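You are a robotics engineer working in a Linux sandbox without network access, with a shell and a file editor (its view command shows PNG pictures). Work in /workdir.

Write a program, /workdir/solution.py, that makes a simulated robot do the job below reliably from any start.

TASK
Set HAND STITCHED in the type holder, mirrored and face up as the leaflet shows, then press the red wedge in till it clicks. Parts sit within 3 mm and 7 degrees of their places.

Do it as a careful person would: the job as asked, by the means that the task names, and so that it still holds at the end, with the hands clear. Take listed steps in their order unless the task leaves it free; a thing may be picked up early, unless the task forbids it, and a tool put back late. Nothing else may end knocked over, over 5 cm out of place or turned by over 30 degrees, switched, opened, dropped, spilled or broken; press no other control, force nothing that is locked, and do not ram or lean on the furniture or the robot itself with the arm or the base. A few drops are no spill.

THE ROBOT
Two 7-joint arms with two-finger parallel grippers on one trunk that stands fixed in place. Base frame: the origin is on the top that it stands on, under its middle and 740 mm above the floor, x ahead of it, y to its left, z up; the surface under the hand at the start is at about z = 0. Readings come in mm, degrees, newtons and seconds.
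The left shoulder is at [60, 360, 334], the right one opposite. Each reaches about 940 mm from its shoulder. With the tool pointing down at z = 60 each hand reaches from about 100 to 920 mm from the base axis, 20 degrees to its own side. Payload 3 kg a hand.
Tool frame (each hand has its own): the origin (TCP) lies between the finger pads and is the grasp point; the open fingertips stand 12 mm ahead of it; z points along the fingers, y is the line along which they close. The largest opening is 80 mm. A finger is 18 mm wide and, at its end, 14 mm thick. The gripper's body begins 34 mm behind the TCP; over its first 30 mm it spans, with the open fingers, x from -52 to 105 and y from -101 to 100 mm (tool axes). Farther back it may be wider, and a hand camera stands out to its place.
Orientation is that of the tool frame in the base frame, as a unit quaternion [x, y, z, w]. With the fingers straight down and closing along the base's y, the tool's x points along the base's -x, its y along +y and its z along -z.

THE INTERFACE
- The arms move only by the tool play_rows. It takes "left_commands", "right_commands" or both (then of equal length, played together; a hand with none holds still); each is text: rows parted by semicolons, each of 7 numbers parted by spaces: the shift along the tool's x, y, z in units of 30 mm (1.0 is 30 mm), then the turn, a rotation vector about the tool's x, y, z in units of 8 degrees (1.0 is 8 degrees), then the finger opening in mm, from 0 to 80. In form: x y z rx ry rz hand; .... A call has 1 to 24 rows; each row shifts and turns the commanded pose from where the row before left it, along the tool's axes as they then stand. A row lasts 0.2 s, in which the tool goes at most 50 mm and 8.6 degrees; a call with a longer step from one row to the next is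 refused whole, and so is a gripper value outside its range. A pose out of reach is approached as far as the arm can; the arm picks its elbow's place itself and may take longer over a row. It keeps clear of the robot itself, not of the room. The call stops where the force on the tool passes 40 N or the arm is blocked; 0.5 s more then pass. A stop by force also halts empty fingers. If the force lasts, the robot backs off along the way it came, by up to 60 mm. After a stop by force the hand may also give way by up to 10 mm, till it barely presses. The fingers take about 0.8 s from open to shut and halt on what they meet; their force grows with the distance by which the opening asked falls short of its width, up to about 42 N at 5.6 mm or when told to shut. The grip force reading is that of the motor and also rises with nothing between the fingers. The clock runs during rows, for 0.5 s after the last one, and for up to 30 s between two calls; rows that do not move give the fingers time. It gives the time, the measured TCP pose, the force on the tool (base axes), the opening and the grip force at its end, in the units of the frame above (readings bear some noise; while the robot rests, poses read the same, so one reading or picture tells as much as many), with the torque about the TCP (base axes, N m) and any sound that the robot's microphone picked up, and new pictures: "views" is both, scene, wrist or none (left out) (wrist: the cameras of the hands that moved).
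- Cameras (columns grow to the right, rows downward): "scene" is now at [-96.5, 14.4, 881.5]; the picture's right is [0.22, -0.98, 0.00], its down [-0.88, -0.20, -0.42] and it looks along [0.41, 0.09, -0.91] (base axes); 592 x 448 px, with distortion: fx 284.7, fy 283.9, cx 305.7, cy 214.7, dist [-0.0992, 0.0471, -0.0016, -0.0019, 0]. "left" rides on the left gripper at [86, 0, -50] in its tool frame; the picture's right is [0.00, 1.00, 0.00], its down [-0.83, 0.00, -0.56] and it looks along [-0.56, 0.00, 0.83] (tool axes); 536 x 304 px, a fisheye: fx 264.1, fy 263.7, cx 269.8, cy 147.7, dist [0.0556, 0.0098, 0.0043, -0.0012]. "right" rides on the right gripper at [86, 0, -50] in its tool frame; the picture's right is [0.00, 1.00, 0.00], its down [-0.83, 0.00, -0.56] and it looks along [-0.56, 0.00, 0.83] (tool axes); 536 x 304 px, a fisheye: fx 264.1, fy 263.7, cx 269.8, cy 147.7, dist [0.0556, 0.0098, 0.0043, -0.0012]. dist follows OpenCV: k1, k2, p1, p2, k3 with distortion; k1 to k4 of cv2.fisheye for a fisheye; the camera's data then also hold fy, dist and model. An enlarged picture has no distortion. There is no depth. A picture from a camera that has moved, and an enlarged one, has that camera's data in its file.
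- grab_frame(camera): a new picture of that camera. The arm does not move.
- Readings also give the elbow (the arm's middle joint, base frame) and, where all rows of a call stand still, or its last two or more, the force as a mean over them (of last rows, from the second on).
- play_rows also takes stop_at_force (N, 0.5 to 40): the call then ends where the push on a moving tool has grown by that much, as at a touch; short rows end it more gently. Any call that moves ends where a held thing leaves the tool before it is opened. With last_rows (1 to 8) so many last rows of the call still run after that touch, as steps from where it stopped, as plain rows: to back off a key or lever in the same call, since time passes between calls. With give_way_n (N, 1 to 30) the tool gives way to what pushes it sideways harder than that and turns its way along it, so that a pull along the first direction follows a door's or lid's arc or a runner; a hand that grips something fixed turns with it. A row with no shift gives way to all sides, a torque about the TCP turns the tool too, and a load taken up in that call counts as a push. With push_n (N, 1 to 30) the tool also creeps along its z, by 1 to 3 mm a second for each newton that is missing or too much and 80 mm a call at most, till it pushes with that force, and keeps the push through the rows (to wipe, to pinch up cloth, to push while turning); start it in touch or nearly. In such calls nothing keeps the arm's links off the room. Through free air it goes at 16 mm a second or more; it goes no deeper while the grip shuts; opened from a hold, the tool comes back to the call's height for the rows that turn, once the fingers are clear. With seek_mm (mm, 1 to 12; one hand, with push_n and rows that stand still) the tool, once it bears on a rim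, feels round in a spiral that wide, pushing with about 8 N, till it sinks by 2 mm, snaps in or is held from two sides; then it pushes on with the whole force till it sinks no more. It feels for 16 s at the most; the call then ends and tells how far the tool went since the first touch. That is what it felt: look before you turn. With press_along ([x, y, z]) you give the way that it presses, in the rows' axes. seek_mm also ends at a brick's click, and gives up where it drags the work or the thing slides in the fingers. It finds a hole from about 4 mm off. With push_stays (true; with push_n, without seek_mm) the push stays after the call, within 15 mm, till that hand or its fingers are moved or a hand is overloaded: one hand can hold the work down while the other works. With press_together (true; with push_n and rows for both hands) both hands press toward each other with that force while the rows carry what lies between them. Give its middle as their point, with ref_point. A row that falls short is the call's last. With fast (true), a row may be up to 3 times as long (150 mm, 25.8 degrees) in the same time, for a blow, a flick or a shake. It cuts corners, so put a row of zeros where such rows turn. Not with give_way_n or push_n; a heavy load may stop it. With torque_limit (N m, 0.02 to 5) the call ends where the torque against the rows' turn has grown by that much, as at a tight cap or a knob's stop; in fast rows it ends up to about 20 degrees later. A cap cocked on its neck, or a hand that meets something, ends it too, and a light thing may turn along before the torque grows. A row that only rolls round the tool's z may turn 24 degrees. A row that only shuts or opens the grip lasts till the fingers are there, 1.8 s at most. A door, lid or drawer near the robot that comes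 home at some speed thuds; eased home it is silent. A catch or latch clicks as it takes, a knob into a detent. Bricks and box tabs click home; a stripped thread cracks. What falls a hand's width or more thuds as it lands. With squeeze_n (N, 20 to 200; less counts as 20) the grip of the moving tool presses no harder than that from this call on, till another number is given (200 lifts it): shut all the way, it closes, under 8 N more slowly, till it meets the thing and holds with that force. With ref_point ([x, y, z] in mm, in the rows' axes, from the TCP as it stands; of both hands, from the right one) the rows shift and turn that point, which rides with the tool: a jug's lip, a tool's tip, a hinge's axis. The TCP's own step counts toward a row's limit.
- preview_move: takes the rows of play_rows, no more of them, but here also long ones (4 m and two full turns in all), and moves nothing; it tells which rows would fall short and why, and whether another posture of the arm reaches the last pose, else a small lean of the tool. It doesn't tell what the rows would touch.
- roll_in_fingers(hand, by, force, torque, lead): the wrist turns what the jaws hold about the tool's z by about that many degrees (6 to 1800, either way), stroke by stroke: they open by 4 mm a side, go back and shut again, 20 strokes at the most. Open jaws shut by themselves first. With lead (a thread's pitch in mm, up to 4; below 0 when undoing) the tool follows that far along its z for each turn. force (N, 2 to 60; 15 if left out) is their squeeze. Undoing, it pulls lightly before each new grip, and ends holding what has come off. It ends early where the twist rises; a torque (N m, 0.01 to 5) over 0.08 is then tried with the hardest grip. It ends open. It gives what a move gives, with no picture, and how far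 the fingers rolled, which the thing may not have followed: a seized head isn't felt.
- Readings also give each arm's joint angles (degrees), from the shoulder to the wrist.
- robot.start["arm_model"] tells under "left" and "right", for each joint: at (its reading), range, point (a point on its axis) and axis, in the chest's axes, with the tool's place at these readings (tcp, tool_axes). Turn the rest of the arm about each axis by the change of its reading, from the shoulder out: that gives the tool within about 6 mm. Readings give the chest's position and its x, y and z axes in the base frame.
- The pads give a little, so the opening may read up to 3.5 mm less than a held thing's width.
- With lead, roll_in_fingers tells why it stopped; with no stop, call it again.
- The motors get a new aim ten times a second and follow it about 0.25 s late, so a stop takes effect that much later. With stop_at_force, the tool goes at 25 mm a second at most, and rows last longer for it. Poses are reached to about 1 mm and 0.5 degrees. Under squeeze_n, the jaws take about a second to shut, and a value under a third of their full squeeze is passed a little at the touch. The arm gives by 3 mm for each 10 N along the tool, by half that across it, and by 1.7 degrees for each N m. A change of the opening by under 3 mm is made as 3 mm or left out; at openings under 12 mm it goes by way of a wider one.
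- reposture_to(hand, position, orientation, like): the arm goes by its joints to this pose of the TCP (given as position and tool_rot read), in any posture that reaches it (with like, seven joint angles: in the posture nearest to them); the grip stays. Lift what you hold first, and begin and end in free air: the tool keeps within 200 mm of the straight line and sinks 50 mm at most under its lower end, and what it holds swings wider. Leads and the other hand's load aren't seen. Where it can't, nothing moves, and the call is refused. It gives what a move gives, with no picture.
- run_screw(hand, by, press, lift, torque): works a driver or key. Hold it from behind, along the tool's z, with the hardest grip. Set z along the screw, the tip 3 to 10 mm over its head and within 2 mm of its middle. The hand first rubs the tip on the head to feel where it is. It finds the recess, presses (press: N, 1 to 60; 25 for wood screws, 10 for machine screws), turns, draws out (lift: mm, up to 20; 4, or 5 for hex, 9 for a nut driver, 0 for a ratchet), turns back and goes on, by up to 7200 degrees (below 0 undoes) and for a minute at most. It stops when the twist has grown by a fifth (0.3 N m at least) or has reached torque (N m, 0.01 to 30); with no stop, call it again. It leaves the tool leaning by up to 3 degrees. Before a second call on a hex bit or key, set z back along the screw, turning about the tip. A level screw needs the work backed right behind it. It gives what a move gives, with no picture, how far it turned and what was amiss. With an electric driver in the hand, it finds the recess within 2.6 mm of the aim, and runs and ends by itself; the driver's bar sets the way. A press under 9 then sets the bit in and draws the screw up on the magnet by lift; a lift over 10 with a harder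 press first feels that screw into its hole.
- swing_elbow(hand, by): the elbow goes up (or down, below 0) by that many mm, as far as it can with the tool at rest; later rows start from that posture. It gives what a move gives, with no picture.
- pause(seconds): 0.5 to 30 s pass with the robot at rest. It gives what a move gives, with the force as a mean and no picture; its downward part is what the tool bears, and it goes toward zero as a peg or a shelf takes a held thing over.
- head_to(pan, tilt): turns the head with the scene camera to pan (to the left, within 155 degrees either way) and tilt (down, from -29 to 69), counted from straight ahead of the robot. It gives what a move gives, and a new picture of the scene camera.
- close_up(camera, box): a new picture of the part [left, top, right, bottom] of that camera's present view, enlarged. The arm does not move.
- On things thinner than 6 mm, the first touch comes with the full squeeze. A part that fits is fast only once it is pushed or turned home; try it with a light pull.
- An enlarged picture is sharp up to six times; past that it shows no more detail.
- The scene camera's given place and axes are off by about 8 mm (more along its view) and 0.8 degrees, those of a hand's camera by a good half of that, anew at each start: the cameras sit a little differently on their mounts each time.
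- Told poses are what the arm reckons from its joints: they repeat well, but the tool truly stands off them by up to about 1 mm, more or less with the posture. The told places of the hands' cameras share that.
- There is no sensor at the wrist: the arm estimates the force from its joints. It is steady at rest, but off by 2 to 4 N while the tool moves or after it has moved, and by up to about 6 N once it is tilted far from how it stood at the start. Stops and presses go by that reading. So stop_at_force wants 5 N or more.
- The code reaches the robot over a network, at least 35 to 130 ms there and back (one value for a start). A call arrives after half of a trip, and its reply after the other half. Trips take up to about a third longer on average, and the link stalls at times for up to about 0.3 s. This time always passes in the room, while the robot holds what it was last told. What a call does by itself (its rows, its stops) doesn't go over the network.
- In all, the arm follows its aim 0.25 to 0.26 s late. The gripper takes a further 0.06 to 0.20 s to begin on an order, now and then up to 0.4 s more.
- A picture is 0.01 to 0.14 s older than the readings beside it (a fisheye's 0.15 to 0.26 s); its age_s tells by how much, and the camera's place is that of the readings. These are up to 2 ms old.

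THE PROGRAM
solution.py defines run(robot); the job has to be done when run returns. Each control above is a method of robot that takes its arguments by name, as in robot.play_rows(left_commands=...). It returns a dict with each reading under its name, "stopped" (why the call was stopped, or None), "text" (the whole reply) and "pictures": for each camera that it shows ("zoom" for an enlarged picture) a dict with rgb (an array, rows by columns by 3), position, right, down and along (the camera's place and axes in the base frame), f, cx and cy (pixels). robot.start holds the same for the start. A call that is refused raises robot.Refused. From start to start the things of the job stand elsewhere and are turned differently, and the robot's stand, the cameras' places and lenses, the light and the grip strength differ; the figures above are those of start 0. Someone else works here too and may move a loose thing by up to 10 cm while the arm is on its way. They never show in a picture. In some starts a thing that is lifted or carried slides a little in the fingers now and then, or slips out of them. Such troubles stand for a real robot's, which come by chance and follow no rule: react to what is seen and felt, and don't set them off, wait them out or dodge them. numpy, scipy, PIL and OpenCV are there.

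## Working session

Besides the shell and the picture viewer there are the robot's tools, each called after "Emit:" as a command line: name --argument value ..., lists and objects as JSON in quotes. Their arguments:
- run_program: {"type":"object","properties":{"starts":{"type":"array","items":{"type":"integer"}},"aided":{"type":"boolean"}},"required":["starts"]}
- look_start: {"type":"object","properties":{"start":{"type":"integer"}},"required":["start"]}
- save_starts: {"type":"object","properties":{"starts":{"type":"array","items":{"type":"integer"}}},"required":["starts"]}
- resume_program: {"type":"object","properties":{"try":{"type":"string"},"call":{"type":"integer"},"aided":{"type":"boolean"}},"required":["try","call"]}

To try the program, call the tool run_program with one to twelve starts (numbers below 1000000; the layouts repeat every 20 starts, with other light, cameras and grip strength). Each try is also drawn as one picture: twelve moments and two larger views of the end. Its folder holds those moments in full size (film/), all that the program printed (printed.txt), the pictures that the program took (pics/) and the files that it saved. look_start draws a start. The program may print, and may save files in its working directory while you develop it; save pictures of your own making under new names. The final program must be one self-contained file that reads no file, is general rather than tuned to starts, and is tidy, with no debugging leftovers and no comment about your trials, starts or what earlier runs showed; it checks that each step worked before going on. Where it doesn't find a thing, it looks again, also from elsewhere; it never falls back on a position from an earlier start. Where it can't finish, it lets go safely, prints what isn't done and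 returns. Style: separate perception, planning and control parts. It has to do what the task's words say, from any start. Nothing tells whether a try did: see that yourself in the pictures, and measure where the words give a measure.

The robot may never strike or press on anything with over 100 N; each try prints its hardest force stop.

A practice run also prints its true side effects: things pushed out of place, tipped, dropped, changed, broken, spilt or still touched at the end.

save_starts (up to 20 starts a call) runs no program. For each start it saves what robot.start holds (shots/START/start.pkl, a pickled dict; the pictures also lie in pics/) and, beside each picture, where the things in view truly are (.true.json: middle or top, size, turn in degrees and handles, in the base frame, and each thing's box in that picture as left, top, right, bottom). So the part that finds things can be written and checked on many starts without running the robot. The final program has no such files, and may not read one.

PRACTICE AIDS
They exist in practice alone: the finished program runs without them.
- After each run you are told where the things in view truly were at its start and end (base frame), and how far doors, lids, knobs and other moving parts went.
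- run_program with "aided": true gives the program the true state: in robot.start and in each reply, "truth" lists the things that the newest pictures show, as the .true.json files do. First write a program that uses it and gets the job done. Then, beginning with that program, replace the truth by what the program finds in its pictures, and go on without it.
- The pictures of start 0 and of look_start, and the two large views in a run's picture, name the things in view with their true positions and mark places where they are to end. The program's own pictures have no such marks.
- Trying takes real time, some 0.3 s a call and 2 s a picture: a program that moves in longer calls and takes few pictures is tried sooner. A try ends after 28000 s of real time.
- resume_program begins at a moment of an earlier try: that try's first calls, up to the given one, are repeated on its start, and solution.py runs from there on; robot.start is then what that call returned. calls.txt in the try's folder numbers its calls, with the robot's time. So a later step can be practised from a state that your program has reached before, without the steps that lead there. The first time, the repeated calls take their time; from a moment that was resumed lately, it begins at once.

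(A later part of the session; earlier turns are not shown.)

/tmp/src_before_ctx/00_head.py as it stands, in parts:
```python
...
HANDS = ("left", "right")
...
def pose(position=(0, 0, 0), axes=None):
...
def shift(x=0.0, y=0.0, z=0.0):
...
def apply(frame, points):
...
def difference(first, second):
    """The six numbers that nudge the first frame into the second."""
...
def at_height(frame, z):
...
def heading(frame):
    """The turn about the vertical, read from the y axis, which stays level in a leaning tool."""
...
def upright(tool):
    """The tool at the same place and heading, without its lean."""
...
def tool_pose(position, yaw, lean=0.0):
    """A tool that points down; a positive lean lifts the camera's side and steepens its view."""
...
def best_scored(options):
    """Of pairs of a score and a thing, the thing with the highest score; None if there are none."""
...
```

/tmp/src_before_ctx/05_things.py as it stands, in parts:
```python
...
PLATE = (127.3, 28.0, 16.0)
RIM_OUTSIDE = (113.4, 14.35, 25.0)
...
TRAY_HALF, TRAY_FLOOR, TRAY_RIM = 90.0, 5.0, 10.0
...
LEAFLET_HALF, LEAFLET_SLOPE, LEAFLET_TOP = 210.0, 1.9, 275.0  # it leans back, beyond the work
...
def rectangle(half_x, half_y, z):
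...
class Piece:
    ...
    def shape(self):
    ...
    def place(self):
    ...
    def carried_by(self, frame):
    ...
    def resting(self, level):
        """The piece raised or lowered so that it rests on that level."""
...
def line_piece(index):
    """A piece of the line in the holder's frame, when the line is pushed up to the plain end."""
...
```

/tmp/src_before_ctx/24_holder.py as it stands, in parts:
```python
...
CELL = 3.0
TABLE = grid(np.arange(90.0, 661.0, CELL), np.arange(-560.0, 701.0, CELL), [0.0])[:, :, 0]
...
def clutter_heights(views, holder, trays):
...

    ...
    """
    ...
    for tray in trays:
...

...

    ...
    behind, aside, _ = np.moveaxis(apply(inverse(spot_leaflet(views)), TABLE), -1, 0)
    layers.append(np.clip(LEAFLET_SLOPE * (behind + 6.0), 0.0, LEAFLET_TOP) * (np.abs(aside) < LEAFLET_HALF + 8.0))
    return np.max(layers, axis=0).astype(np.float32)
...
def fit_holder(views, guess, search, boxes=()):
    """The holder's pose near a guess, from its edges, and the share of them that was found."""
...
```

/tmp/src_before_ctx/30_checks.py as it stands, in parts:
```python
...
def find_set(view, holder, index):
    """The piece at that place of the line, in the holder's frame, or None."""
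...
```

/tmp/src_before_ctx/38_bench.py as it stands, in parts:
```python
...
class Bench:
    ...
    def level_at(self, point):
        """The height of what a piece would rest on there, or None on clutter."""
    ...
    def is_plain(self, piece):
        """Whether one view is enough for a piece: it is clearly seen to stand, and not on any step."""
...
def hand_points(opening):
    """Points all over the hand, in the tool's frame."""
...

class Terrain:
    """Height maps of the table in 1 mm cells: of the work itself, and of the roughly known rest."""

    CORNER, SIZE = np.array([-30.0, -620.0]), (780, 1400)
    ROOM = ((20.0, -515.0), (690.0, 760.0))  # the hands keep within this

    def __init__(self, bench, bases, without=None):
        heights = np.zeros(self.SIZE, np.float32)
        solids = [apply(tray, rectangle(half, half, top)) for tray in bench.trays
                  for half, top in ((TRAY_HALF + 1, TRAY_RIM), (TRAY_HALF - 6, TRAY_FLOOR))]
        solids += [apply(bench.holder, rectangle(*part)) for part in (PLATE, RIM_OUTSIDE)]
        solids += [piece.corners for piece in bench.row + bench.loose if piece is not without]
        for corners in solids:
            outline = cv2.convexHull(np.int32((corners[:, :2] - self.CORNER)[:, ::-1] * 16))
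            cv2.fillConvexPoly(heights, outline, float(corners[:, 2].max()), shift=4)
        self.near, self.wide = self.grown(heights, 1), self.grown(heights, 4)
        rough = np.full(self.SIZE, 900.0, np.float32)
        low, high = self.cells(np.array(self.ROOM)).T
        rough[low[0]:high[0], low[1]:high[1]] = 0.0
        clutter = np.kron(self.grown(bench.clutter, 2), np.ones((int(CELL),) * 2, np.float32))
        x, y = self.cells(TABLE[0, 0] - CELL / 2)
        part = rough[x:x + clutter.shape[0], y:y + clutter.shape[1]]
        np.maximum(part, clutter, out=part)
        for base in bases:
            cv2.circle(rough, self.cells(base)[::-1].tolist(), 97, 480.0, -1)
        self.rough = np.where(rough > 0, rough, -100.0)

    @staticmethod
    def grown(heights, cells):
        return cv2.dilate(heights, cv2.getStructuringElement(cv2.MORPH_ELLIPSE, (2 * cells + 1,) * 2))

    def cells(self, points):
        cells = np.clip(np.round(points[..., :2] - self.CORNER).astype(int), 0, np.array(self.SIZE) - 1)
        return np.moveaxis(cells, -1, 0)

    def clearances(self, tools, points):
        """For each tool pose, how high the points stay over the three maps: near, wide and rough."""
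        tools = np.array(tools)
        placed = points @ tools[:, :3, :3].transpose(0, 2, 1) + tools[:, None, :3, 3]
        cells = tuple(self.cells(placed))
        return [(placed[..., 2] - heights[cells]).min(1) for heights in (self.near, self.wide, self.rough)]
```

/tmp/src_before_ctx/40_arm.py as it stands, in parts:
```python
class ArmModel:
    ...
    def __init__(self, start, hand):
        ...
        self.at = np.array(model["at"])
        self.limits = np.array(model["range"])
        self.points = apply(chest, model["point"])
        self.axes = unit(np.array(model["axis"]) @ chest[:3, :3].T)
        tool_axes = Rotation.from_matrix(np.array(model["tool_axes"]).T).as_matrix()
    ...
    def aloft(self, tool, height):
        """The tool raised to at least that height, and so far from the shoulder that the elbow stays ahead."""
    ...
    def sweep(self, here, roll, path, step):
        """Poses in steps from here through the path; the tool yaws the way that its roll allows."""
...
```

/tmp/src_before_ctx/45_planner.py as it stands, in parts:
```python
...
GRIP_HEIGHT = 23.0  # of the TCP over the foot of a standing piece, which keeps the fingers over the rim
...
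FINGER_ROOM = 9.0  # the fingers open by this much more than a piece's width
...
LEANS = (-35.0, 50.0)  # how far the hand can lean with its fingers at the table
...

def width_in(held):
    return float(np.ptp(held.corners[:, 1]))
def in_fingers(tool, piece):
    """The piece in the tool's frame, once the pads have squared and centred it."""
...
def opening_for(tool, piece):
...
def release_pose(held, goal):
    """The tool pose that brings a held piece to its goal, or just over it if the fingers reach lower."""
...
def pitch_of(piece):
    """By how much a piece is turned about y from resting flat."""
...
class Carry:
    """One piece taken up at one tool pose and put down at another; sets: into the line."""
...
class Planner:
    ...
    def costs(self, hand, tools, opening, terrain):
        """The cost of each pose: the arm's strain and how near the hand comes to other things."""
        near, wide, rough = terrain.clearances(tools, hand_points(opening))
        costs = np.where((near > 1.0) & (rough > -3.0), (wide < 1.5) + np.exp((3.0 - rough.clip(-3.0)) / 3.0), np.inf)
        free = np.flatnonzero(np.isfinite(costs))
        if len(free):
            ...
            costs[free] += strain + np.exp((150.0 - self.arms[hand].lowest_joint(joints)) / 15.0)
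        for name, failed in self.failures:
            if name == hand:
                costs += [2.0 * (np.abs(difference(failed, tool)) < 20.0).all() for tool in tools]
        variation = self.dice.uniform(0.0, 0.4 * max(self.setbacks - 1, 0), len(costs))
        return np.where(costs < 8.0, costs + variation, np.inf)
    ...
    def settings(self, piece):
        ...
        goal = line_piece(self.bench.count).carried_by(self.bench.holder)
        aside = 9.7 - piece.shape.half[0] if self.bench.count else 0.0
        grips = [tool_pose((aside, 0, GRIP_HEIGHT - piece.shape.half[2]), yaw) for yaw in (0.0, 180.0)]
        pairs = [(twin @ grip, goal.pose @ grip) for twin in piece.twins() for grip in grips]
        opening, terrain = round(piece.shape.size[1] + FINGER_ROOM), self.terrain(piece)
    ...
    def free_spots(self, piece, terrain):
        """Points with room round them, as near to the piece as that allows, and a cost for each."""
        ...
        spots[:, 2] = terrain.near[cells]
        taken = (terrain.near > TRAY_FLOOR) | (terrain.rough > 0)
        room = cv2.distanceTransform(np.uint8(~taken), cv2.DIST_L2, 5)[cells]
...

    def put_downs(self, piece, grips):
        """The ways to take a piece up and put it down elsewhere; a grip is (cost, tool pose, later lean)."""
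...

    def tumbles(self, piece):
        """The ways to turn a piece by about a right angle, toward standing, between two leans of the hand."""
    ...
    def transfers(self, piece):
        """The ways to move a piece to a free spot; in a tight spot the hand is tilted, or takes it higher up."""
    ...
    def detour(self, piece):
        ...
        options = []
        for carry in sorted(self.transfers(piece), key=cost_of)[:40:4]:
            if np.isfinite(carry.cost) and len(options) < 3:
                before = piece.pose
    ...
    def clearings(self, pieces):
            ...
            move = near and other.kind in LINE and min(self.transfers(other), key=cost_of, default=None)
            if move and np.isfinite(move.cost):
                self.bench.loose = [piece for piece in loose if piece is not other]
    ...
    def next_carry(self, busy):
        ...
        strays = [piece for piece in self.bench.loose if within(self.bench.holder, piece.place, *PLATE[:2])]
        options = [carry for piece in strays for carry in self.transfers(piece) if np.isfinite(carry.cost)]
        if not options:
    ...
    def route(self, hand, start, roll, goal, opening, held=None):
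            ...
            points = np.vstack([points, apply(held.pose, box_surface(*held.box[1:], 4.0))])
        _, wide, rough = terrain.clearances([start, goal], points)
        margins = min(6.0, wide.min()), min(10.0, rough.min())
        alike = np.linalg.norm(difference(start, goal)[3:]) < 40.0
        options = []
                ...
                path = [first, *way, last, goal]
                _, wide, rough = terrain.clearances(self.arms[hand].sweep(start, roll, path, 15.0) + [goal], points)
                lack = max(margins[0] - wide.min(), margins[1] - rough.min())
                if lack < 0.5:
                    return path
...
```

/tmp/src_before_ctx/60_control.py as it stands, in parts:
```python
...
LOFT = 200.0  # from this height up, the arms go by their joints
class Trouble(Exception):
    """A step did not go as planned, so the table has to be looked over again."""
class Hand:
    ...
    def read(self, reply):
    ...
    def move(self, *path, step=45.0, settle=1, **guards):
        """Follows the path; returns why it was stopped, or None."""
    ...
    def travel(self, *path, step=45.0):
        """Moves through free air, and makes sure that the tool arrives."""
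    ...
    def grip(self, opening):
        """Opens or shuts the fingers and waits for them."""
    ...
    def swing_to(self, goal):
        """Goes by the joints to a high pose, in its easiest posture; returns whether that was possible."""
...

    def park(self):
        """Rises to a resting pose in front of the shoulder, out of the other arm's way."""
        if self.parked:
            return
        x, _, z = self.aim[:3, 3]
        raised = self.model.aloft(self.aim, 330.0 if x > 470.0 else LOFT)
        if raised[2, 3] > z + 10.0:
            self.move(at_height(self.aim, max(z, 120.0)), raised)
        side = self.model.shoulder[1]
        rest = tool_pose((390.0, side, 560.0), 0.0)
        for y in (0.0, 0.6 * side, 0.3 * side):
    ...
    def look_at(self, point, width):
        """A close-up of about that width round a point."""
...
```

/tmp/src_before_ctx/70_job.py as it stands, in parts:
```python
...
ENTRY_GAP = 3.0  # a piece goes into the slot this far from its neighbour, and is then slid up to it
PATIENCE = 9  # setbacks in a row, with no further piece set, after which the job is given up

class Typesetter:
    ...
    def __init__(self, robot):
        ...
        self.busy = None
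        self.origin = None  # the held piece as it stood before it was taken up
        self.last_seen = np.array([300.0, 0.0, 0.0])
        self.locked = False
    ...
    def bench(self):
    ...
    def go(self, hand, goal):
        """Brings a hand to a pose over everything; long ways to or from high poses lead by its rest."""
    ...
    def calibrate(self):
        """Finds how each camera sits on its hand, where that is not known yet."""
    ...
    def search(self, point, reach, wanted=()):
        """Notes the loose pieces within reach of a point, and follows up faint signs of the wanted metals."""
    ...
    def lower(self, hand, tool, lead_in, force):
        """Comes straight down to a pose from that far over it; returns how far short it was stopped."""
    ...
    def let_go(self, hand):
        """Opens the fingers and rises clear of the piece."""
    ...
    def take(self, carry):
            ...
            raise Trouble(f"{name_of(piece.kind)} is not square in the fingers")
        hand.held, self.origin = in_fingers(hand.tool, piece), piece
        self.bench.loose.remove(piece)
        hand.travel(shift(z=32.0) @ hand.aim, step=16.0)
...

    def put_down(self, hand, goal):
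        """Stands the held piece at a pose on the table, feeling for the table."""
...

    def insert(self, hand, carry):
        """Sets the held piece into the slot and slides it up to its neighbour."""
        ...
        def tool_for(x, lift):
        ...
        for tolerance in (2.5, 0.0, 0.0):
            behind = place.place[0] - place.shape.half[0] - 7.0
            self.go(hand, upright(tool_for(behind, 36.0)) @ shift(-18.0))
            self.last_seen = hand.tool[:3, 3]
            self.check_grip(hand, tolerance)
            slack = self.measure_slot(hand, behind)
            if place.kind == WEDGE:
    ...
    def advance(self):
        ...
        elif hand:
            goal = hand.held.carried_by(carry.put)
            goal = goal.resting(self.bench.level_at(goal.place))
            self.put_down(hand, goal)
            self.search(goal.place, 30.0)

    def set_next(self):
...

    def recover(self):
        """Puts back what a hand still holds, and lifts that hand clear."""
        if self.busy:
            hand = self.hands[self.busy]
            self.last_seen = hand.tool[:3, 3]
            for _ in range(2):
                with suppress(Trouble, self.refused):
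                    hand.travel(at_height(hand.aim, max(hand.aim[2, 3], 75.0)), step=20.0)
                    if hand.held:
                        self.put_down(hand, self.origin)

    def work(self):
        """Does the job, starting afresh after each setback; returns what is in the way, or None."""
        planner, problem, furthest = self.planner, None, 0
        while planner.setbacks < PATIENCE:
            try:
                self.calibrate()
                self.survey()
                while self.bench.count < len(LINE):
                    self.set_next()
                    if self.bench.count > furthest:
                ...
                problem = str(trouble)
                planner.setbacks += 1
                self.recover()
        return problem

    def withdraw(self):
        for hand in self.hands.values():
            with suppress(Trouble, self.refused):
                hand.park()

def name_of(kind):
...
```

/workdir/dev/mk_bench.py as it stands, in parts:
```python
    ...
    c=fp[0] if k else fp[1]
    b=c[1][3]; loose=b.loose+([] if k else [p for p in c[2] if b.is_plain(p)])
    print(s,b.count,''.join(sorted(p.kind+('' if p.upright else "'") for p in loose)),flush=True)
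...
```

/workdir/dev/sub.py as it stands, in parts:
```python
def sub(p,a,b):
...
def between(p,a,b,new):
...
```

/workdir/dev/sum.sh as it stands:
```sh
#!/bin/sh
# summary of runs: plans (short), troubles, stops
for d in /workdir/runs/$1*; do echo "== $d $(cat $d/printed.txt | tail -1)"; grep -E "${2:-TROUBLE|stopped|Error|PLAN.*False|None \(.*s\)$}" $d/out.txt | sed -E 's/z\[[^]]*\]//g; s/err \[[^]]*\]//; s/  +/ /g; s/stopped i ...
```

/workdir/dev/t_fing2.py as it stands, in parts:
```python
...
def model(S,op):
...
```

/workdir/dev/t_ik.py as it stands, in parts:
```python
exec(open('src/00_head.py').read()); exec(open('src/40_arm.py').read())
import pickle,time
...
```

```bash
cd /workdir && cat > /tmp/ed.py <<'E'
exec(open('/workdir/dev/sub.py').read())
# --- leaflet unpadded
sub('24_holder.py','np.clip(LEAFLET_SLOPE * (behind + 6.0), 0.0, LEAFLET_TOP) * (np.abs(aside) < LEAFLET_HALF + 8.0)',
    'np.clip(LEAFLET_SLOPE * behind, 0.0, LEAFLET_TOP) * (np.abs(aside) < LEAFLET_HALF + 5.0)')
# --- terrain
between('38_bench.py','class Terrain:','    @staticmethod','''class Terrain:
    """Height maps of the table in 1 mm cells: of the work itself, and of the roughly known rest.

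    Of each there is a close map (near, rough) and one with room to spare (wide, roomy).
    """

    CORNER, SIZE = np.array([-30.0, -620.0]), (780, 1400)
    ROOM = ((20.0, -515.0), (690.0, 760.0))  # the hands keep within this

    def __init__(self, bench, bases, without=None):
        heights = np.zeros(self.SIZE, np.float32)
        solids = [apply(tray, rectangle(half, half, top)) for tray in bench.trays
                  for half, top in ((TRAY_HALF + 1, TRAY_RIM), (TRAY_HALF - 6, TRAY_FLOOR))]
        solids += [apply(bench.holder, rectangle(*part)) for part in (PLATE, RIM_OUTSIDE)]
        solids += [piece.corners for piece in bench.row + bench.loose if piece is not without]
        for corners in solids:
            outline = cv2.convexHull(np.int32((corners[:, :2] - self.CORNER)[:, ::-1] * 16))
            cv2.fillConvexPoly(heights, outline, float(corners[:, 2].max()), shift=4)
        self.near, self.wide = self.grown(heights, 1), self.grown(heights, 4)
        self.rough = self.surroundings(bench.clutter, bases, 97)
        self.roomy = self.surroundings(self.grown(bench.clutter, 3), bases, 100)

    def surroundings(self, clutter, bases, radius):
        heights = np.full(self.SIZE, 900.0, np.float32)
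        low, high = self.cells(np.array(self.ROOM)).T
        heights[low[0]:high[0], low[1]:high[1]] = 0.0
        clutter = np.kron(clutter, np.ones((int(CELL),) * 2, np.float32))
        x, y = self.cells(TABLE[0, 0] - CELL / 2)
        part = heights[x:x + clutter.shape[0], y:y + clutter.shape[1]]
        np.maximum(part, clutter, out=part)
        for base in bases:
            cv2.circle(heights, self.cells(base)[::-1].tolist(), radius, 480.0, -1)
        return np.where(heights > 0, heights, -100.0)

''')
between('38_bench.py','    def clearances(','@@@' and None,'''    def clearances(self, tools, points):
        """For each map (near, wide, rough, roomy) and each tool pose, how high the points stay over it."""
        tools = np.array(tools)
        placed = points @ tools[:, :3, :3].transpose(0, 2, 1) + tools[:, None, :3, 3]
        cells = tuple(self.cells(placed))
        maps = self.near, self.wide, self.rough, self.roomy
        return np.array([(placed[..., 2] - heights[cells]).min(1) for heights in maps])


''')
# --- arm: q3 limit
sub('40_arm.py','''        self.limits = np.array(model["range"])
''','''        self.limits = np.array(model["range"])
        self.limits[2] = -95.0, 95.0  # with the upper arm twisted farther, the arm gets tangled
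''')
# --- planner
sub('45_planner.py','''        near, wide, rough = terrain.clearances(tools, hand_points(opening))
        costs = np.where((near > 1.0) & (rough > -3.0), (wide < 1.5) + np.exp((3.0 - rough.clip(-3.0)) / 3.0), np.inf)
''','''        near, wide, rough, roomy = terrain.clearances(tools, hand_points(opening))
        tight = (wide < 1.5) + np.clip((8.0 - roomy) / 4.0, 0.0, 3.0) + np.clip(-rough / 3.0, 0.0, 3.0)
        costs = np.where((near > 1.0) & (rough > -8.0), tight, np.inf)
''')
sub('45_planner.py','''        for name, failed in self.failures:
            if name == hand:
                costs += [2.0 * (np.abs(difference(failed, tool)) < 20.0).all() for tool in tools]
''','''        for failed in (tool for name, tool in self.failures if name == hand):
            costs[free] += [2.0 * are_alike(failed, tools[index]) for index in free]
''')
sub('45_planner.py','''def width_in(held):''','''def are_alike(first, second):
    """Whether two tool poses are turned alike and stand over about the same point."""
    return np.linalg.norm((first - second)[:2, 3]) < 45.0 and np.linalg.norm(difference(first, second)[3:]) < 25.0


def width_in(held):''')
sub('45_planner.py','''        aside = 9.7 - piece.shape.half[0] if self.bench.count else 0.0
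        grips = [tool_pose((aside, 0, GRIP_HEIGHT - piece.shape.half[2]), yaw) for yaw in (0.0, 180.0)]
''','''        point = (9.7 - piece.shape.half[0], 0.0, GRIP_HEIGHT - piece.shape.half[2])
        grips = [tool_pose(point, yaw) for yaw in (0.0, 180.0)]
''')
sub('45_planner.py','''        taken = (terrain.near > TRAY_FLOOR) | (terrain.rough > 0)''','''        taken = (terrain.near > TRAY_FLOOR) | (terrain.roomy > 0)''')
between('45_planner.py','    def put_downs(','    def tumbles(','''    def puts(self, hand, held, yaw, lean, spots, terrain):
        """Costs and tool poses for putting a held piece down flat on one of the spots, at about that lean."""
        lean = np.clip(lean - pitch_of(held.carried_by(tool_pose((0, 0, 0), 0.0, lean))), *LEANS)
        tools, extra = [], []
        for swing in range(-180, 180, 30):
            there = held.carried_by(tool_pose((0, 0, 0), yaw + swing, lean))
            tool = release_pose(held, there)
            tools += [shift(*spot - [*there.place[:2], there.foot]) @ tool for _, spot in spots]
            extra += [cost + abs(swing) / 900.0 + tool[2, 3] / 2 for cost, _ in spots]
        costs = self.costs(hand, tools, round(width_in(held) + FINGER_ROOM), terrain) + extra if spots else []
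        return [(cost, tool) for cost, tool in zip(costs, tools) if np.isfinite(cost)]

    def unloading(self, hand, tool, held):
        """The best tool pose for putting down a piece that is already in the hand, or None."""
        terrain, lean = self.terrain(), np.degrees(np.arcsin(tool[2, 0]))
        puts = self.puts(hand, held, heading(tool), lean, self.free_spots(held.carried_by(tool), terrain), terrain)
        return best_scored((-cost, put) for cost, put in puts)

    def put_downs(self, piece, grips):
        """The ways to take a piece up and put it down elsewhere; a grip is (cost, tool pose, later lean)."""
        terrain, options = self.terrain(piece), []
        spots = self.free_spots(piece, terrain)
        for hand in HANDS:
            usable = []
            for opening in {opening_for(pick, piece) for _, pick, _ in grips}:
                alike = [grip for grip in grips if opening_for(grip[1], piece) == opening]
                costs = self.costs(hand, [pick for _, pick, _ in alike], opening, terrain)
                usable += [(cost + grip[0], *grip[1:]) for cost, grip in zip(costs, alike) if np.isfinite(cost)]
            for cost, pick, lean in sorted(usable, key=lambda grip: grip[0])[:2]:
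                puts = self.puts(hand, in_fingers(pick, piece), heading(pick), lean, spots, terrain)
                options += [Carry(cost + more, hand, piece, pick, put) for more, put in puts]
        return options

''')
sub('45_planner.py','''        for carry in sorted(self.transfers(piece), key=cost_of)[:40:4]:
            if np.isfinite(carry.cost) and len(options) < 3:''','''        for carry in sorted(self.transfers(piece), key=cost_of)[:40:4]:
            if len(options) < 3:''')
sub('45_planner.py','''            if move and np.isfinite(move.cost):''','''            if move:''')
sub('45_planner.py','''        options = [carry for piece in strays for carry in self.transfers(piece) if np.isfinite(carry.cost)]''',
 '''        options = [carry for piece in strays for carry in self.transfers(piece)]''')
sub('45_planner.py','''        _, wide, rough = terrain.clearances([start, goal], points)
        margins = min(6.0, wide.min()), min(10.0, rough.min())
''','''        margins = np.minimum(terrain.clearances([start, goal], points).min(1), (0.0, 6.0, 10.0, 10.0))
''')
sub('45_planner.py','''                _, wide, rough = terrain.clearances(self.arms[hand].sweep(start, roll, path, 15.0) + [goal], points)
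                lack = max(margins[0] - wide.min(), margins[1] - rough.min())
''','''                poses = self.arms[hand].sweep(start, roll, path, 15.0) + [goal]
                lack = (margins - terrain.clearances(poses, points).min(1)).max()
''')
E
python /tmp/ed.py && tail -5 src/38_bench.py && python - <<'E'
s=open('/workdir/dev/mk_bench.py').read()
s=s.replace("[p for p in c[2] if b.is_plain(p)])","[p for p in c[2] if b.is_plain(p)]+[c[2] for c in L if c[0]=='locate' and c[2]][:1])")
open('/workdir/dev/mk_bench.py','w').write(s)
E
python dev/mk_bench.py | tail -2 && (OMP_NUM_THREADS=1 python dev/t_plan.py $(seq 20 29) > /tmp/plan_new_a.txt & OMP_NUM_THREADS=1 python dev/t_plan.py $(seq 30 39) > /tmp/plan_new_b.txt; wait; cat /tmp/plan_new_?.txt)
```

```text
        cells = tuple(self.cells(placed))
        maps = self.near, self.wide, self.rough, self.roomy
        return np.array([(placed[..., 2] - heights[cells]).min(1) for heights in maps])


158 0 #'ACDDEHHILNPSTT___
159 0 #'ACDDEHHILNPSTT___
20 r r r |  _l0.7 Dr0.8 El0.7 Hl0.6 Cl0.6 Tl0.6 Il0.5 T>r2.2 Tr0.6 Sl0.5 _r1.6 D(-0,-12)r4.1 Dr0.4 Nr0.4 Ar0.4 Hr1.7 _>r2.0 _r0.4 #l0.4 5s
21 r r r |  _l0.5 Dr0.5 El0.6 Hl0.8 Cl0.8 Tl2.0 Ir0.7 T>r2.3 Tr0.4 Sr1.5 _r1.3 D(-0,-12)r3.4 Dr0.4 N>r1.9 Nr0.4 Ar0.6 H(25,5)r4.6 Hr0.4 _(25,5)r4.1 _r0.3 #(45,0)l1.9 #r1.4 7s
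22 r r r |  _r0.4 Dr0.4 El0.8 Hr0.5 Cl1.0 Tl1.1 Il1.3 T>r2.2 Tr0.4 Sl1.5 _r0.5 D(-0,-12)r3.2 Dr0.5 N>r2.3 Nr0.5v Ar0.5 H>l2.6v Hr0.8 _l2.7 #l3.0 6s
23 r r r |  _r1.7 Dr0.4 E>l2.3 Er0.7 Hr2.4 Cl1.6 Tl2.5 I>l2.1 Ir0.5 T(-0,-12)r3.0 Tr0.4 Sl1.1 _l0.9 D(-0,-12)r5.1 Dr0.3 Nr0.3 Ar0.3 H>l2.5 Hl0.7 _>r2.1 _r0.4 #l0.5 7s
24 r r r |  _r0.6 Dr0.6 El0.8 Hl0.8 Cl1.1 Tl1.2 Ir0.8 T>r2.1 Tr0.3 Sr2.3 _r2.9 D(-0,-12)r3.6 Dr0.3 N>r1.9 Nr0.3 Ar0.7 H(-0,-12)r4.0 Hr0.3 _>l2.9 _r1.2 #>l2.9 #r1.1 8s
25 r r r |  _r0.7 Dr0.3 Er1.6 H>l3.0 Hr1.2 Cr1.6 Tr2.7 Ir0.9 T>r2.0 Tr0.3 Sr2.9 _l2.0 D(-0,-12)r4.1 Dr0.3 N>r1.9 Nr0.3 Ar0.3 H(25,0)l4.0 Hr0.3 _(25,5)r4.0 _r0.3 #>l3.6 #(-30,0)l1.7 #r0.3 10s
26 r r r |  _l1.1 Dr0.3 El1.2 Hl1.3v Cl2.0 Tl1.0 Il1.0 T>r2.2 Tr0.6 Sl0.9 _r1.8 D(-0,-12)r4.5 Dr0.8 Nr0.9 Ar1.1 Hr2.8 _>r2.7 _l1.0v #l0.5 5s
27 r r r |  _r0.4 Dr0.4 El0.8 Hl0.9 Cl1.0 Tr0.5 Ir1.6 Tl1.6 Sl2.0 _r0.6 Dr1.6 Nr0.3 Ar0.5 Hr0.8 _>l2.1 _r0.4 #>l2.2 #r0.6 4s
28 r r r |  _l0.5 Dr1.4 El0.7 Hl0.5 Cl0.6 Tl0.6 Il0.4 T>r2.4 Tr0.7 Sl0.6 _r0.6 D(-0,-12)r3.2 Dr0.6 Nr0.5 Ar0.5 Hr0.6 _r0.5 #>l2.9 #(45,0)r1.1^90 #r0.4 5s
29 r r r |  _r0.3 Dr0.3 El0.5 Hr0.4 Cl1.6 Tl0.6 Il0.6 T>r2.1 Tr0.4 Sl0.7 _l0.8 D(-0,-12)r3.2 Dr0.5 Nr0.4 Ar0.5 H(-0,-6)l2.6 Hl0.8 _r0.6 #>l2.5 #(-30,0)l0.8 #l0.9 7s
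30 r r r |  _r0.4 Dr0.4 El0.5 Hl0.6 Cl0.6 Tl0.6 Il0.7 T>r2.2 Tr0.5 Sl0.8 _r0.6 D(-0,-12)r3.7 Dr0.6 Nr0.5 Ar0.6 Hr0.9 _l2.3 #l1.4 4s
31 r r r |  _r0.4 Dr0.5 El0.7 Hr0.8 Cl0.9 Tl1.1 Il1.2 T(-0,-6)r2.4 Tr0.4 Sl1.8 _r0.8 D(-0,12)r3.8 Dr0.6 Nr0.6 Ar0.6 H>l2.3 Hr0.5 _>l2.2 _r0.5 #>l2.1 #r0.5 7s
32 r r r |  _r0.8 Dr0.7 El0.8 Hl0.7 Cl0.6 Tl0.6 I>l2.4 Il0.5 T>r2.2 Tr0.5 Sl0.5 _l0.5 D(-0,-12)r3.6 Dr0.5 Nr0.4 Ar0.4 Hr0.6 _r0.5 #l0.3 5s
33 r r r |  _r0.8 Dr0.7 El2.1 Hl0.8 Cl1.1 Tl1.2 Il0.9 T>r2.2 Tr0.4 Sl2.2 _r0.6 D(-0,-12)r4.2 Dr0.4 Nr0.3 Ar0.4 Hr1.6 _l1.1 #l1.0 4s
34 r r r |  _r0.4 Dr0.3 El2.1 Hr0.6 Cl1.4 Tr0.4 Il0.9 Tl0.8 Sl0.7 _r0.5 Dr1.5 Nr0.4 Ar0.4 Hl0.4 _l0.3 #l0.3 2s
35 r r r |  _r0.8 Dr0.5 Er2.2 Hl1.9 Cr1.5 Tr1.7 Ir0.9 T>r2.1 Tr0.4 Sl1.5 _l1.3 D(-0,-12)r4.2 Dr0.4 N>r1.9 Nr0.3 Ar0.4 H(25,-5)l4.1^90 Hr0.3 _(25,5)r4.1 _r0.3 #>l2.8 #(45,0)l0.9 #r0.5 8s
36 r r r |  _>l2.2 _r0.3 Dr0.5 Er1.5 H>l3.3 Hr1.6 Cr1.0 T>l2.1 Tr0.3 Ir0.7 T(-0,-12)r3.0 Tr0.3 Sr1.4 _(25,0)l3.0 _r0.3 D(25,0)r4.9 Dr0.4 N>r2.0 Nr0.3 Ar0.4 H(25,0)l4.0 Hr0.3 _(25,5)r4.9 _r0.3 15s
37 r r r |  _r0.4 Dr0.3 E>l2.2 Er0.6 Hr1.5 Cr1.6 T>r2.0 Tr0.3 Ir1.5 Tr2.1 Sl1.6 _r0.4 D(-0,-12)r3.9 Dr0.3 Nr0.3 Ar0.3 Hl0.6 _l0.5 #l0.5 6s
38 r r l |  _r2.0 Dr0.3 E(-0,-18)l4.9 El0.3v Hr0.4 Cl0.3 Tl0.3 Il0.3 Tr0.7 S>l2.0 Sl0.3 _l0.7 Dr1.2 Nr1.5 Ar1.9 H>l2.4 Hl0.3 _l1.6 #>l4.4 #(-30,0)l2.1^90 #l0.8 6s
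39 r r l |  _l0.7 Dr0.6 El0.6 Hr1.8 Cl0.4 Tr1.1 Il0.4 T>l2.0 Tl0.4 S>l1.9 Sl0.4 _r2.7 Dr2.1 Nr2.3 Al2.5 H>l2.3 Hl0.4 _>r2.2 _l0.7 #(-0,6)l4.2 #(45,0)l1.2 #l0.4 7s
```

```bash
cd /workdir && cat > /tmp/ed.py <<'E'
exec(open('/workdir/dev/sub.py').read())
sub('38_bench.py','''        self.rough = self.surroundings(bench.clutter, bases, 97)
        self.roomy = self.surroundings(self.grown(bench.clutter, 3), bases, 100)

    def surroundings(self, clutter, bases, radius):
''','''        self.rough, self.roomy = (self.surroundings(self.grown(bench.clutter, cells), bases) for cells in (0, 3))

    def surroundings(self, clutter, bases):
''')
sub('38_bench.py','self.cells(base)[::-1].tolist(), radius, 480.0, -1)','self.cells(base)[::-1].tolist(), self.BASE_RADIUS, 480.0, -1)')
sub('38_bench.py','''  # the hands keep within this
''','''  # the hands keep within this
    BASE_RADIUS = 97  # and this far from the foot of each arm
''')
# --- control: rise
sub('60_control.py','''    def park(self):
        """Rises to a resting pose in front of the shoulder, out of the other arm's way."""
        if self.parked:
            return
        x, _, z = self.aim[:3, 3]
        raised = self.model.aloft(self.aim, 330.0 if x > 470.0 else LOFT)
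        if raised[2, 3] > z + 10.0:
            self.move(at_height(self.aim, max(z, 120.0)), raised)
        side = self.model.shoulder[1]
''','''    def rise(self):
        """Goes up to where the arm may move by its joints, and returns that pose."""
        x, _, z = self.aim[:3, 3]
        raised = self.model.aloft(self.aim, 330.0 if x > 470.0 else LOFT)
        if raised[2, 3] > z + 10.0:
            self.move(at_height(self.aim, max(z, 120.0)), raised)
        return raised

    def park(self):
        """Rises to a resting pose in front of the shoulder, out of the other arm's way."""
        if self.parked:
            return
        raised, side = self.rise(), self.model.shoulder[1]
''')
# --- job
sub('70_job.py','''        self.origin = None  # the held piece as it stood before it was taken up
''','')
sub('70_job.py','''        hand.held, self.origin = in_fingers(hand.tool, piece), piece
''','''        hand.held = in_fingers(hand.tool, piece)
''')
between('70_job.py','    def put_down(self','    def insert(self','''    def put_down(self, hand, put):
        """Puts the held piece down at about that tool pose, feeling for the table."""
        goal = hand.held.carried_by(put)
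        tool = release_pose(hand.held, goal.resting(self.bench.level_at(goal.place) or 0.0))
        self.go(hand, shift(z=32.0) @ tool)
        self.lower(hand, shift(z=-0.5) @ tool, 20.0, 6.0)
        self.last_seen = goal.place
        self.let_go(hand)

    def measure_slot(self, hand, end):
        """Measures the holder round the end of the line; returns how much longer the line is than it should be."""
        bench, last, over = self.bench, self.bench.count - 1, hand.aim
        for aside in (0.0, -35.0):
            if aside:
                hand.travel(over @ shift(aside))
            view = hand.look_at(apply(bench.holder, [end + 3.0, 0.0, 30.0]), 90.0)
            if aside:
                hand.travel(over)
            boxes = [hand.held.carried_by(view.tool).box, *(piece.box for piece in bench.row)]
            holder, match = fit_holder([view], bench.holder, 3.0, boxes)
            neighbour = bench.count and find_set(view, holder, last)
            if match > 0.3 and neighbour is not None:
                bench.holder = holder
                return neighbour.place[0] - line_piece(last).place[0] if neighbour else 0.0
        raise Trouble("the holder is not where it was")

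''')
sub('70_job.py','''            behind = place.place[0] - place.shape.half[0] - 7.0
            self.go(hand, upright(tool_for(behind, 36.0)) @ shift(-18.0))
''','''            self.go(hand, upright(tool_for(place.place[0] + ENTRY_GAP, SLOT_HOVER)))
''')
sub('70_job.py','self.measure_slot(hand, behind)','self.measure_slot(hand, place.place[0] - place.shape.half[0])')
sub('70_job.py','''PATIENCE = 9''','''SLOT_HOVER = 58.0  # from this high over its place, the held piece does not hide its neighbour
PATIENCE = 9''')
sub('70_job.py','''            goal = hand.held.carried_by(carry.put)
            goal = goal.resting(self.bench.level_at(goal.place))
            self.put_down(hand, goal)
            self.search(goal.place, 30.0)
''','''            self.put_down(hand, carry.put)
            self.search(self.last_seen, 30.0)
''')
between('70_job.py','    def recover(self','    def work(self','''    def recover(self):
        """Lifts the busy hand clear, and puts down on a free spot what it still holds."""
        if self.busy is None:
            return
        hand = self.hands[self.busy]
        self.last_seen = hand.tool[:3, 3]
        with suppress(Trouble):
            hand.travel(at_height(hand.aim, max(hand.aim[2, 3], 75.0)), step=20.0)
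        if hand.held:
            put = self.planner.unloading(hand.name, hand.tool, hand.held)
            if put is None:
                raise Trouble(f"there is no room to put {name_of(hand.held.kind)} down")
            try:
                self.put_down(hand, put)
            except Trouble:
                if hand.held:
                    hand.swing_to(hand.rise())
                raise

''')
sub('70_job.py','''            try:
                self.calibrate()
''','''            try:
                self.recover()
                self.calibrate()
''')
sub('70_job.py','''                planner.setbacks += 1
                self.recover()
''','''                planner.setbacks += 1
''')
sub('70_job.py','''    def withdraw(self):
''','''    def withdraw(self):
        with suppress(Trouble, self.refused):
            self.recover()
''')
E
python /tmp/ed.py && ./build.sh && sed -n '/def insert/,/def advance/p' src/70_job.py
```

```text
2161 solution.py
    def insert(self, hand, carry):
        """Sets the held piece into the slot and slides it up to its neighbour."""
        bench, index = self.bench, self.bench.count
        place = line_piece(index)
        wanted = inverse(carry.put) @ bench.holder @ place.pose
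        twin = min(hand.held.twins(), key=lambda twin: np.linalg.norm(difference(wanted, twin)[3:]))
        flip = inverse(twin) @ hand.held.pose

        def tool_for(x, lift):
            return bench.holder @ shift(x - place.place[0], 0, lift) @ place.pose @ flip @ inverse(hand.held.pose)

        for tolerance in (2.5, 0.0, 0.0):
            self.go(hand, upright(tool_for(place.place[0] + ENTRY_GAP, SLOT_HOVER)))
            self.last_seen = hand.tool[:3, 3]
            self.check_grip(hand, tolerance)
            slack = self.measure_slot(hand, place.place[0] - place.shape.half[0])
            if place.kind == WEDGE:
                entry, lift = place.place[0], 3.0
            else:
                entry, lift = place.place[0] + slack + ENTRY_GAP, 1.2
            if self.lower(hand, tool_for(entry, lift), 26.0, 12.0) < 2.5:
                break
            hand.travel(shift(z=30.0) @ hand.aim, step=16.0)
        else:
            raise Trouble(f"{name_of(place.kind)} does not go into the slot")
        if place.kind != WEDGE:
            hand.move(tool_for(place.place[0] + min(slack, 0.0) - 0.8, lift), step=1.0, stop_at_force=9.0)
        self.released = max(self.released, index + 1)
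        self.let_go(hand)
        view = hand.look_at(apply(bench.holder, place.place), 90.0)
        if find_set(view, bench.holder, index) is None:
            raise Trouble(f"{name_of(place.kind)} is not in its place")
        bench.count += 1

    def advance(self):
```

Emit:
run_program --starts '[176,178,179,171]'

```text
start 176: the program ran to its end; ended at 810 s after 471 calls; force stops 0; side effects: none; picture: runs/026_start176/film.png
truly, at the start (base frame, mm): type holder middle [247.0, 179.0, 13.0], turned -40.0 degrees; spacer block middle [287.0, -168.0, 15.0], turned -93.0 degrees; letter d type middle [261.0, 470.0, 17.0], turned -95.0 degrees; letter e type middle [350.0, -170.0, 17.0], turned 42.0 degrees; letter h type middle [253.0, -164.0, 17.0], turned -57.0 degrees; letter c type middle [342.0, -123.0, 17.0], turned -91.0 degrees; letter t type middle [284.0, -70.0, 17.0], turned -115.0 degrees; letter i type middle [338.0, -82.0, 17.0], turned 146.0 degrees; letter t type middle [255.0, 420.0, 17.0], turned -97.0 degrees; letter s type middle [248.0, -63.0, 17.0], turned -94.0 degrees; spacer block middle [310.0, 464.0, 15.0], turned -91.0 degrees; letter d type middle [348.0, 359.0, 17.0], turned -93.0 degrees; letter n type middle [249.0, 371.0, 17.0], turned 86.0 degrees; letter a type middle [298.0, 365.0, 17.0], turned -91.0 degrees; letter h type middle [360.0, 458.0, 17.0], turned -91.0 degrees; spacer block middle [354.0, 408.0, 15.0], turned -8.0 degrees
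truly, at the end (base frame, mm): type holder middle [247.0, 179.0, 13.0], turned -40.0 degrees; spacer block middle [169.0, 244.0, 26.0], turned -40.0 degrees; letter d type middle [269.0, 160.0, 28.0], turned -40.0 degrees; letter e type middle [189.0, 227.0, 28.0], turned -40.0 degrees; letter h type middle [200.0, 218.0, 28.0], turned -40.0 degrees; letter c type middle [211.0, 209.0, 28.0], turned -40.0 degrees; letter t type middle [221.0, 200.0, 28.0], turned -40.0 degrees; letter i type middle [230.0, 193.0, 28.0], turned 140.0 degrees; letter t type middle [239.0, 185.0, 28.0], turned -40.0 degrees; letter s type middle [250.0, 177.0, 28.0], turned -40.0 degrees; spacer block middle [311.0, 125.0, 26.0], turned 140.0 degrees; letter d type middle [179.0, 236.0, 28.0], turned -40.0 degrees; letter n type middle [279.0, 151.0, 28.0], turned 140.0 degrees; letter a type middle [290.0, 143.0, 28.0], turned -40.0 degrees; letter h type middle [301.0, 133.0, 28.0], turned -40.0 degrees; spacer block middle [259.0, 169.0, 26.0], turned -40.0 degrees
The line is set and the wedge has clicked in.

start 178: the program ran to its end; ended at 723 s after 419 calls; force stops 0; side effects: none; picture: runs/026_start178/film.png
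truly, at the start (base frame, mm): type holder middle [348.0, -80.0, 13.0], turned -133.0 degrees; spacer block middle [322.0, -376.0, 15.0], turned 169.0 degrees; letter d type middle [250.0, 239.0, 17.0], turned -100.0 degrees; letter e type middle [248.0, -341.0, 17.0], turned 11.0 degrees; letter h type middle [249.0, -375.0, 17.0], turned -95.0 degrees; letter c type middle [345.0, -305.0, 17.0], turned -86.0 degrees; letter t type middle [295.0, -255.0, 17.0], turned -95.0 degrees; letter i type middle [345.0, -255.0, 17.0], turned -96.0 degrees; letter t type middle [239.0, 190.0, 17.0], turned -103.0 degrees; letter s type middle [245.0, -255.0, 17.0], turned -88.0 degrees; spacer block middle [298.0, 229.0, 15.0], turned -96.0 degrees; letter d type middle [326.0, 121.0, 17.0], turned -98.0 degrees; letter n type middle [229.0, 142.0, 17.0], turned 81.0 degrees; letter a type middle [277.0, 131.0, 17.0], turned -96.0 degrees; letter h type middle [347.0, 218.0, 17.0], turned -96.0 degrees; spacer block middle [337.0, 169.0, 15.0], turned -13.0 degrees
truly, at the end (base frame, mm): type holder middle [348.0, -80.0, 13.0], turned -133.0 degrees; spacer block middle [337.0, -91.0, 26.0], turned -133.0 degrees; letter d type middle [329.0, -101.0, 28.0], turned -133.0 degrees; letter e type middle [399.0, -25.0, 28.0], turned -133.0 degrees; letter h type middle [300.0, -132.0, 28.0], turned -133.0 degrees; letter c type middle [380.0, -45.0, 28.0], turned -133.0 degrees; letter t type middle [371.0, -55.0, 28.0], turned -133.0 degrees; letter i type middle [363.0, -64.0, 28.0], turned -133.0 degrees; letter t type middle [355.0, -72.0, 28.0], turned -133.0 degrees; letter s type middle [346.0, -83.0, 28.0], turned -133.0 degrees; spacer block middle [417.0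, -5.0, 26.0], turned -133.0 degrees; letter d type middle [409.0, -14.0, 28.0], turned -133.0 degrees; letter n type middle [319.0, -111.0, 28.0], turned 47.0 degrees; letter a type middle [310.0, -121.0, 28.0], turned -133.0 degrees; letter h type middle [390.0, -35.0, 28.0], turned -133.0 degrees; spacer block middle [292.0, -141.0, 26.0], turned -133.0 degrees
The line is set and the wedge has clicked in.

start 179: the program ran to its end; ended at 919 s after 521 calls; force stops 0; side effects: none; picture: runs/026_start179/film.png
truly, at the start (base frame, mm): type holder middle [263.0, -63.0, 13.0], turned -166.0 degrees; spacer block middle [293.0, -378.0, 15.0], turned 3.0 degrees; letter d type middle [236.0, 256.0, 17.0], turned -81.0 degrees; letter e type middle [328.0, -340.0, 17.0], turned 1.0 degrees; letter h type middle [245.0, -355.0, 17.0], turned 92.0 degrees; letter c type middle [367.0, -302.0, 17.0], turned -131.0 degrees; letter t type middle [292.0, -273.0, 17.0], turned -153.0 degrees; letter i type middle [329.0, -272.0, 17.0], turned -1.0 degrees; letter t type middle [242.0, 206.0, 17.0], turned -83.0 degrees; letter s type middle [245.0, -255.0, 17.0], turned -88.0 degrees; spacer block middle [286.0, 262.0, 15.0], turned -77.0 degrees; letter d type middle [348.0, 169.0, 17.0], turned -79.0 degrees; letter n type middle [249.0, 156.0, 17.0], turned 100.0 degrees; letter a type middle [298.0, 163.0, 17.0], turned -77.0 degrees; letter h type middle [335.0, 268.0, 17.0], turned -77.0 degrees; spacer block middle [342.0, 219.0, 15.0], turned 6.0 degrees
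truly, at the end (base frame, mm): type holder middle [263.0, -63.0, 13.0], turned -166.0 degrees; spacer block middle [362.0, -39.0, 26.0], turned 14.0 degrees; letter d type middle [236.0, -70.0, 28.0], turned -166.0 degrees; letter e type middle [337.0, -45.0, 28.0], turned -166.0 degrees; letter h type middle [195.0, -79.0, 28.0], turned 14.0 degrees; letter c type middle [309.0, -52.0, 28.0], turned -166.0 degrees; letter t type middle [273.0, -61.0, 28.0], turned -166.0 degrees; letter i type middle [285.0, -58.0, 28.0], turned 14.0 degrees; letter t type middle [296.0, -55.0, 28.0], turned -166.0 degrees; letter s type middle [260.0, -64.0, 28.0], turned -166.0 degrees; spacer block middle [248.0, -67.0, 26.0], turned 14.0 degrees; letter d type middle [350.0, -42.0, 28.0], turned -166.0 degrees; letter n type middle [222.0, -73.0, 28.0], turned -166.0 degrees; letter a type middle [208.0, -77.0, 28.0], turned -166.0 degrees; letter h type middle [323.0, -49.0, 28.0], turned -166.0 degrees; spacer block middle [183.0, -83.0, 26.0], turned -166.0 degrees
The line is set and the wedge has clicked in.

start 171: the program ran to its end; ended at 662 s after 386 calls; force stops 0; side effects: none; picture: runs/026_start171/film.png
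truly, at the start (base frame, mm): type holder middle [295.0, 97.0, 13.0], turned 153.0 degrees; spacer block middle [282.0, -250.0, 15.0], turned -42.0 degrees; letter d type middle [254.0, 370.0, 17.0], turned -93.0 degrees; letter e type middle [345.0, -255.0, 17.0], turned -90.0 degrees; letter h type middle [245.0, -255.0, 17.0], turned 92.0 degrees; letter c type middle [331.0, -188.0, 17.0], turned -119.0 degrees; letter t type middle [329.0, -222.0, 17.0], turned 169.0 degrees; letter i type middle [345.0, -155.0, 17.0], turned -96.0 degrees; letter t type middle [250.0, 320.0, 17.0], turned -95.0 degrees; letter s type middle [260.0, -150.0, 17.0], turned 8.0 degrees; spacer block middle [304.0, 366.0, 15.0], turned -89.0 degrees; letter d type middle [346.0, 262.0, 17.0], turned -91.0 degrees; letter n type middle [246.0, 270.0, 17.0], turned 88.0 degrees; letter a type middle [296.0, 266.0, 17.0], turned -89.0 degrees; letter h type middle [354.0, 362.0, 17.0], turned -89.0 degrees; spacer block middle [350.0, 312.0, 15.0], turned -6.0 degrees
truly, at the end (base frame, mm): type holder middle [295.0, 97.0, 13.0], turned 153.0 degrees; spacer block middle [221.0, 134.0, 26.0], turned -27.0 degrees; letter d type middle [270.0, 110.0, 28.0], turned 153.0 degrees; letter e type middle [363.0, 63.0, 28.0], turned 153.0 degrees; letter h type middle [232.0, 129.0, 28.0], turned 153.0 degrees; letter c type middle [338.0, 76.0, 28.0], turned 153.0 degrees; letter t type middle [325.0, 82.0, 28.0], turned 153.0 degrees; letter i type middle [315.0, 87.0, 28.0], turned -27.0 degrees; letter t type middle [304.0, 92.0, 28.0], turned 153.0 degrees; letter s type middle [292.0, 99.0, 28.0], turned 153.0 degrees; spacer block middle [281.0, 104.0, 26.0], turned 153.0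 degrees; letter d type middle [375.0, 57.0, 28.0], turned 153.0 degrees; letter n type middle [257.0, 116.0, 28.0], turned 153.0 degrees; letter a type middle [245.0, 123.0, 28.0], turned 153.0 degrees; letter h type middle [350.0, 70.0, 28.0], turned 153.0 degrees; spacer block middle [386.0, 52.0, 26.0], turned -27.0 degrees
The line is set and the wedge has clicked in.
```

```bash
cd /workdir; dev/sum.sh 026 'TROUBLE|stopped|Error|None \(.*s\)$' 220; python dev/final.py 026
```

```text
== /workdir/runs/026_start171 The line is set and the wedge has clicked in.
 642.0 #371 move right [[205.7 141.4 57. ] h153.5 l-0.0] 6 6.0 F [ 0. -2. 1.] gap 0.0 q [ 56 26 16 131 -17 24 -67] STOP 8 (right hand): guard
== /workdir/runs/026_start176 The line is set and the wedge has clicked in.
 665.5 #379 move right [[293. 259.8 50.3] h-3.5 l25.0] 1 F [-1. 0.9 0.9] gap 15.0 q [ 69 82 27 27 -45 86 -58] STOP 1 (left hand): the arm was blocked (arm near the other arm); the commanded pose is now the measured one 
 665.5 #379 TROUBLE the right arm was stopped: STOP 1 (left hand): the arm was blocked (arm near the other arm); the commanded pose is now the measured one
== /workdir/runs/026_start178 The line is set and the wedge has clicked in.
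== /workdir/runs/026_start179 The line is set and the wedge has clicked in.
 461.6 #266 TROUBLE a piece slipped out of the fingers
 464.1 #269 TROUBLE the left arm falls short
 808.3 #446 TROUBLE the left arm falls short
 898.5 #503 move left [[166.1 -87. 57. ] h-166.2 l-0.0] 6 6.0 F [0.1 0.2 1.1] gap 0.0 q [ 56 20 18 144 -19 18 -76] STOP 8 (left hand): guard
```

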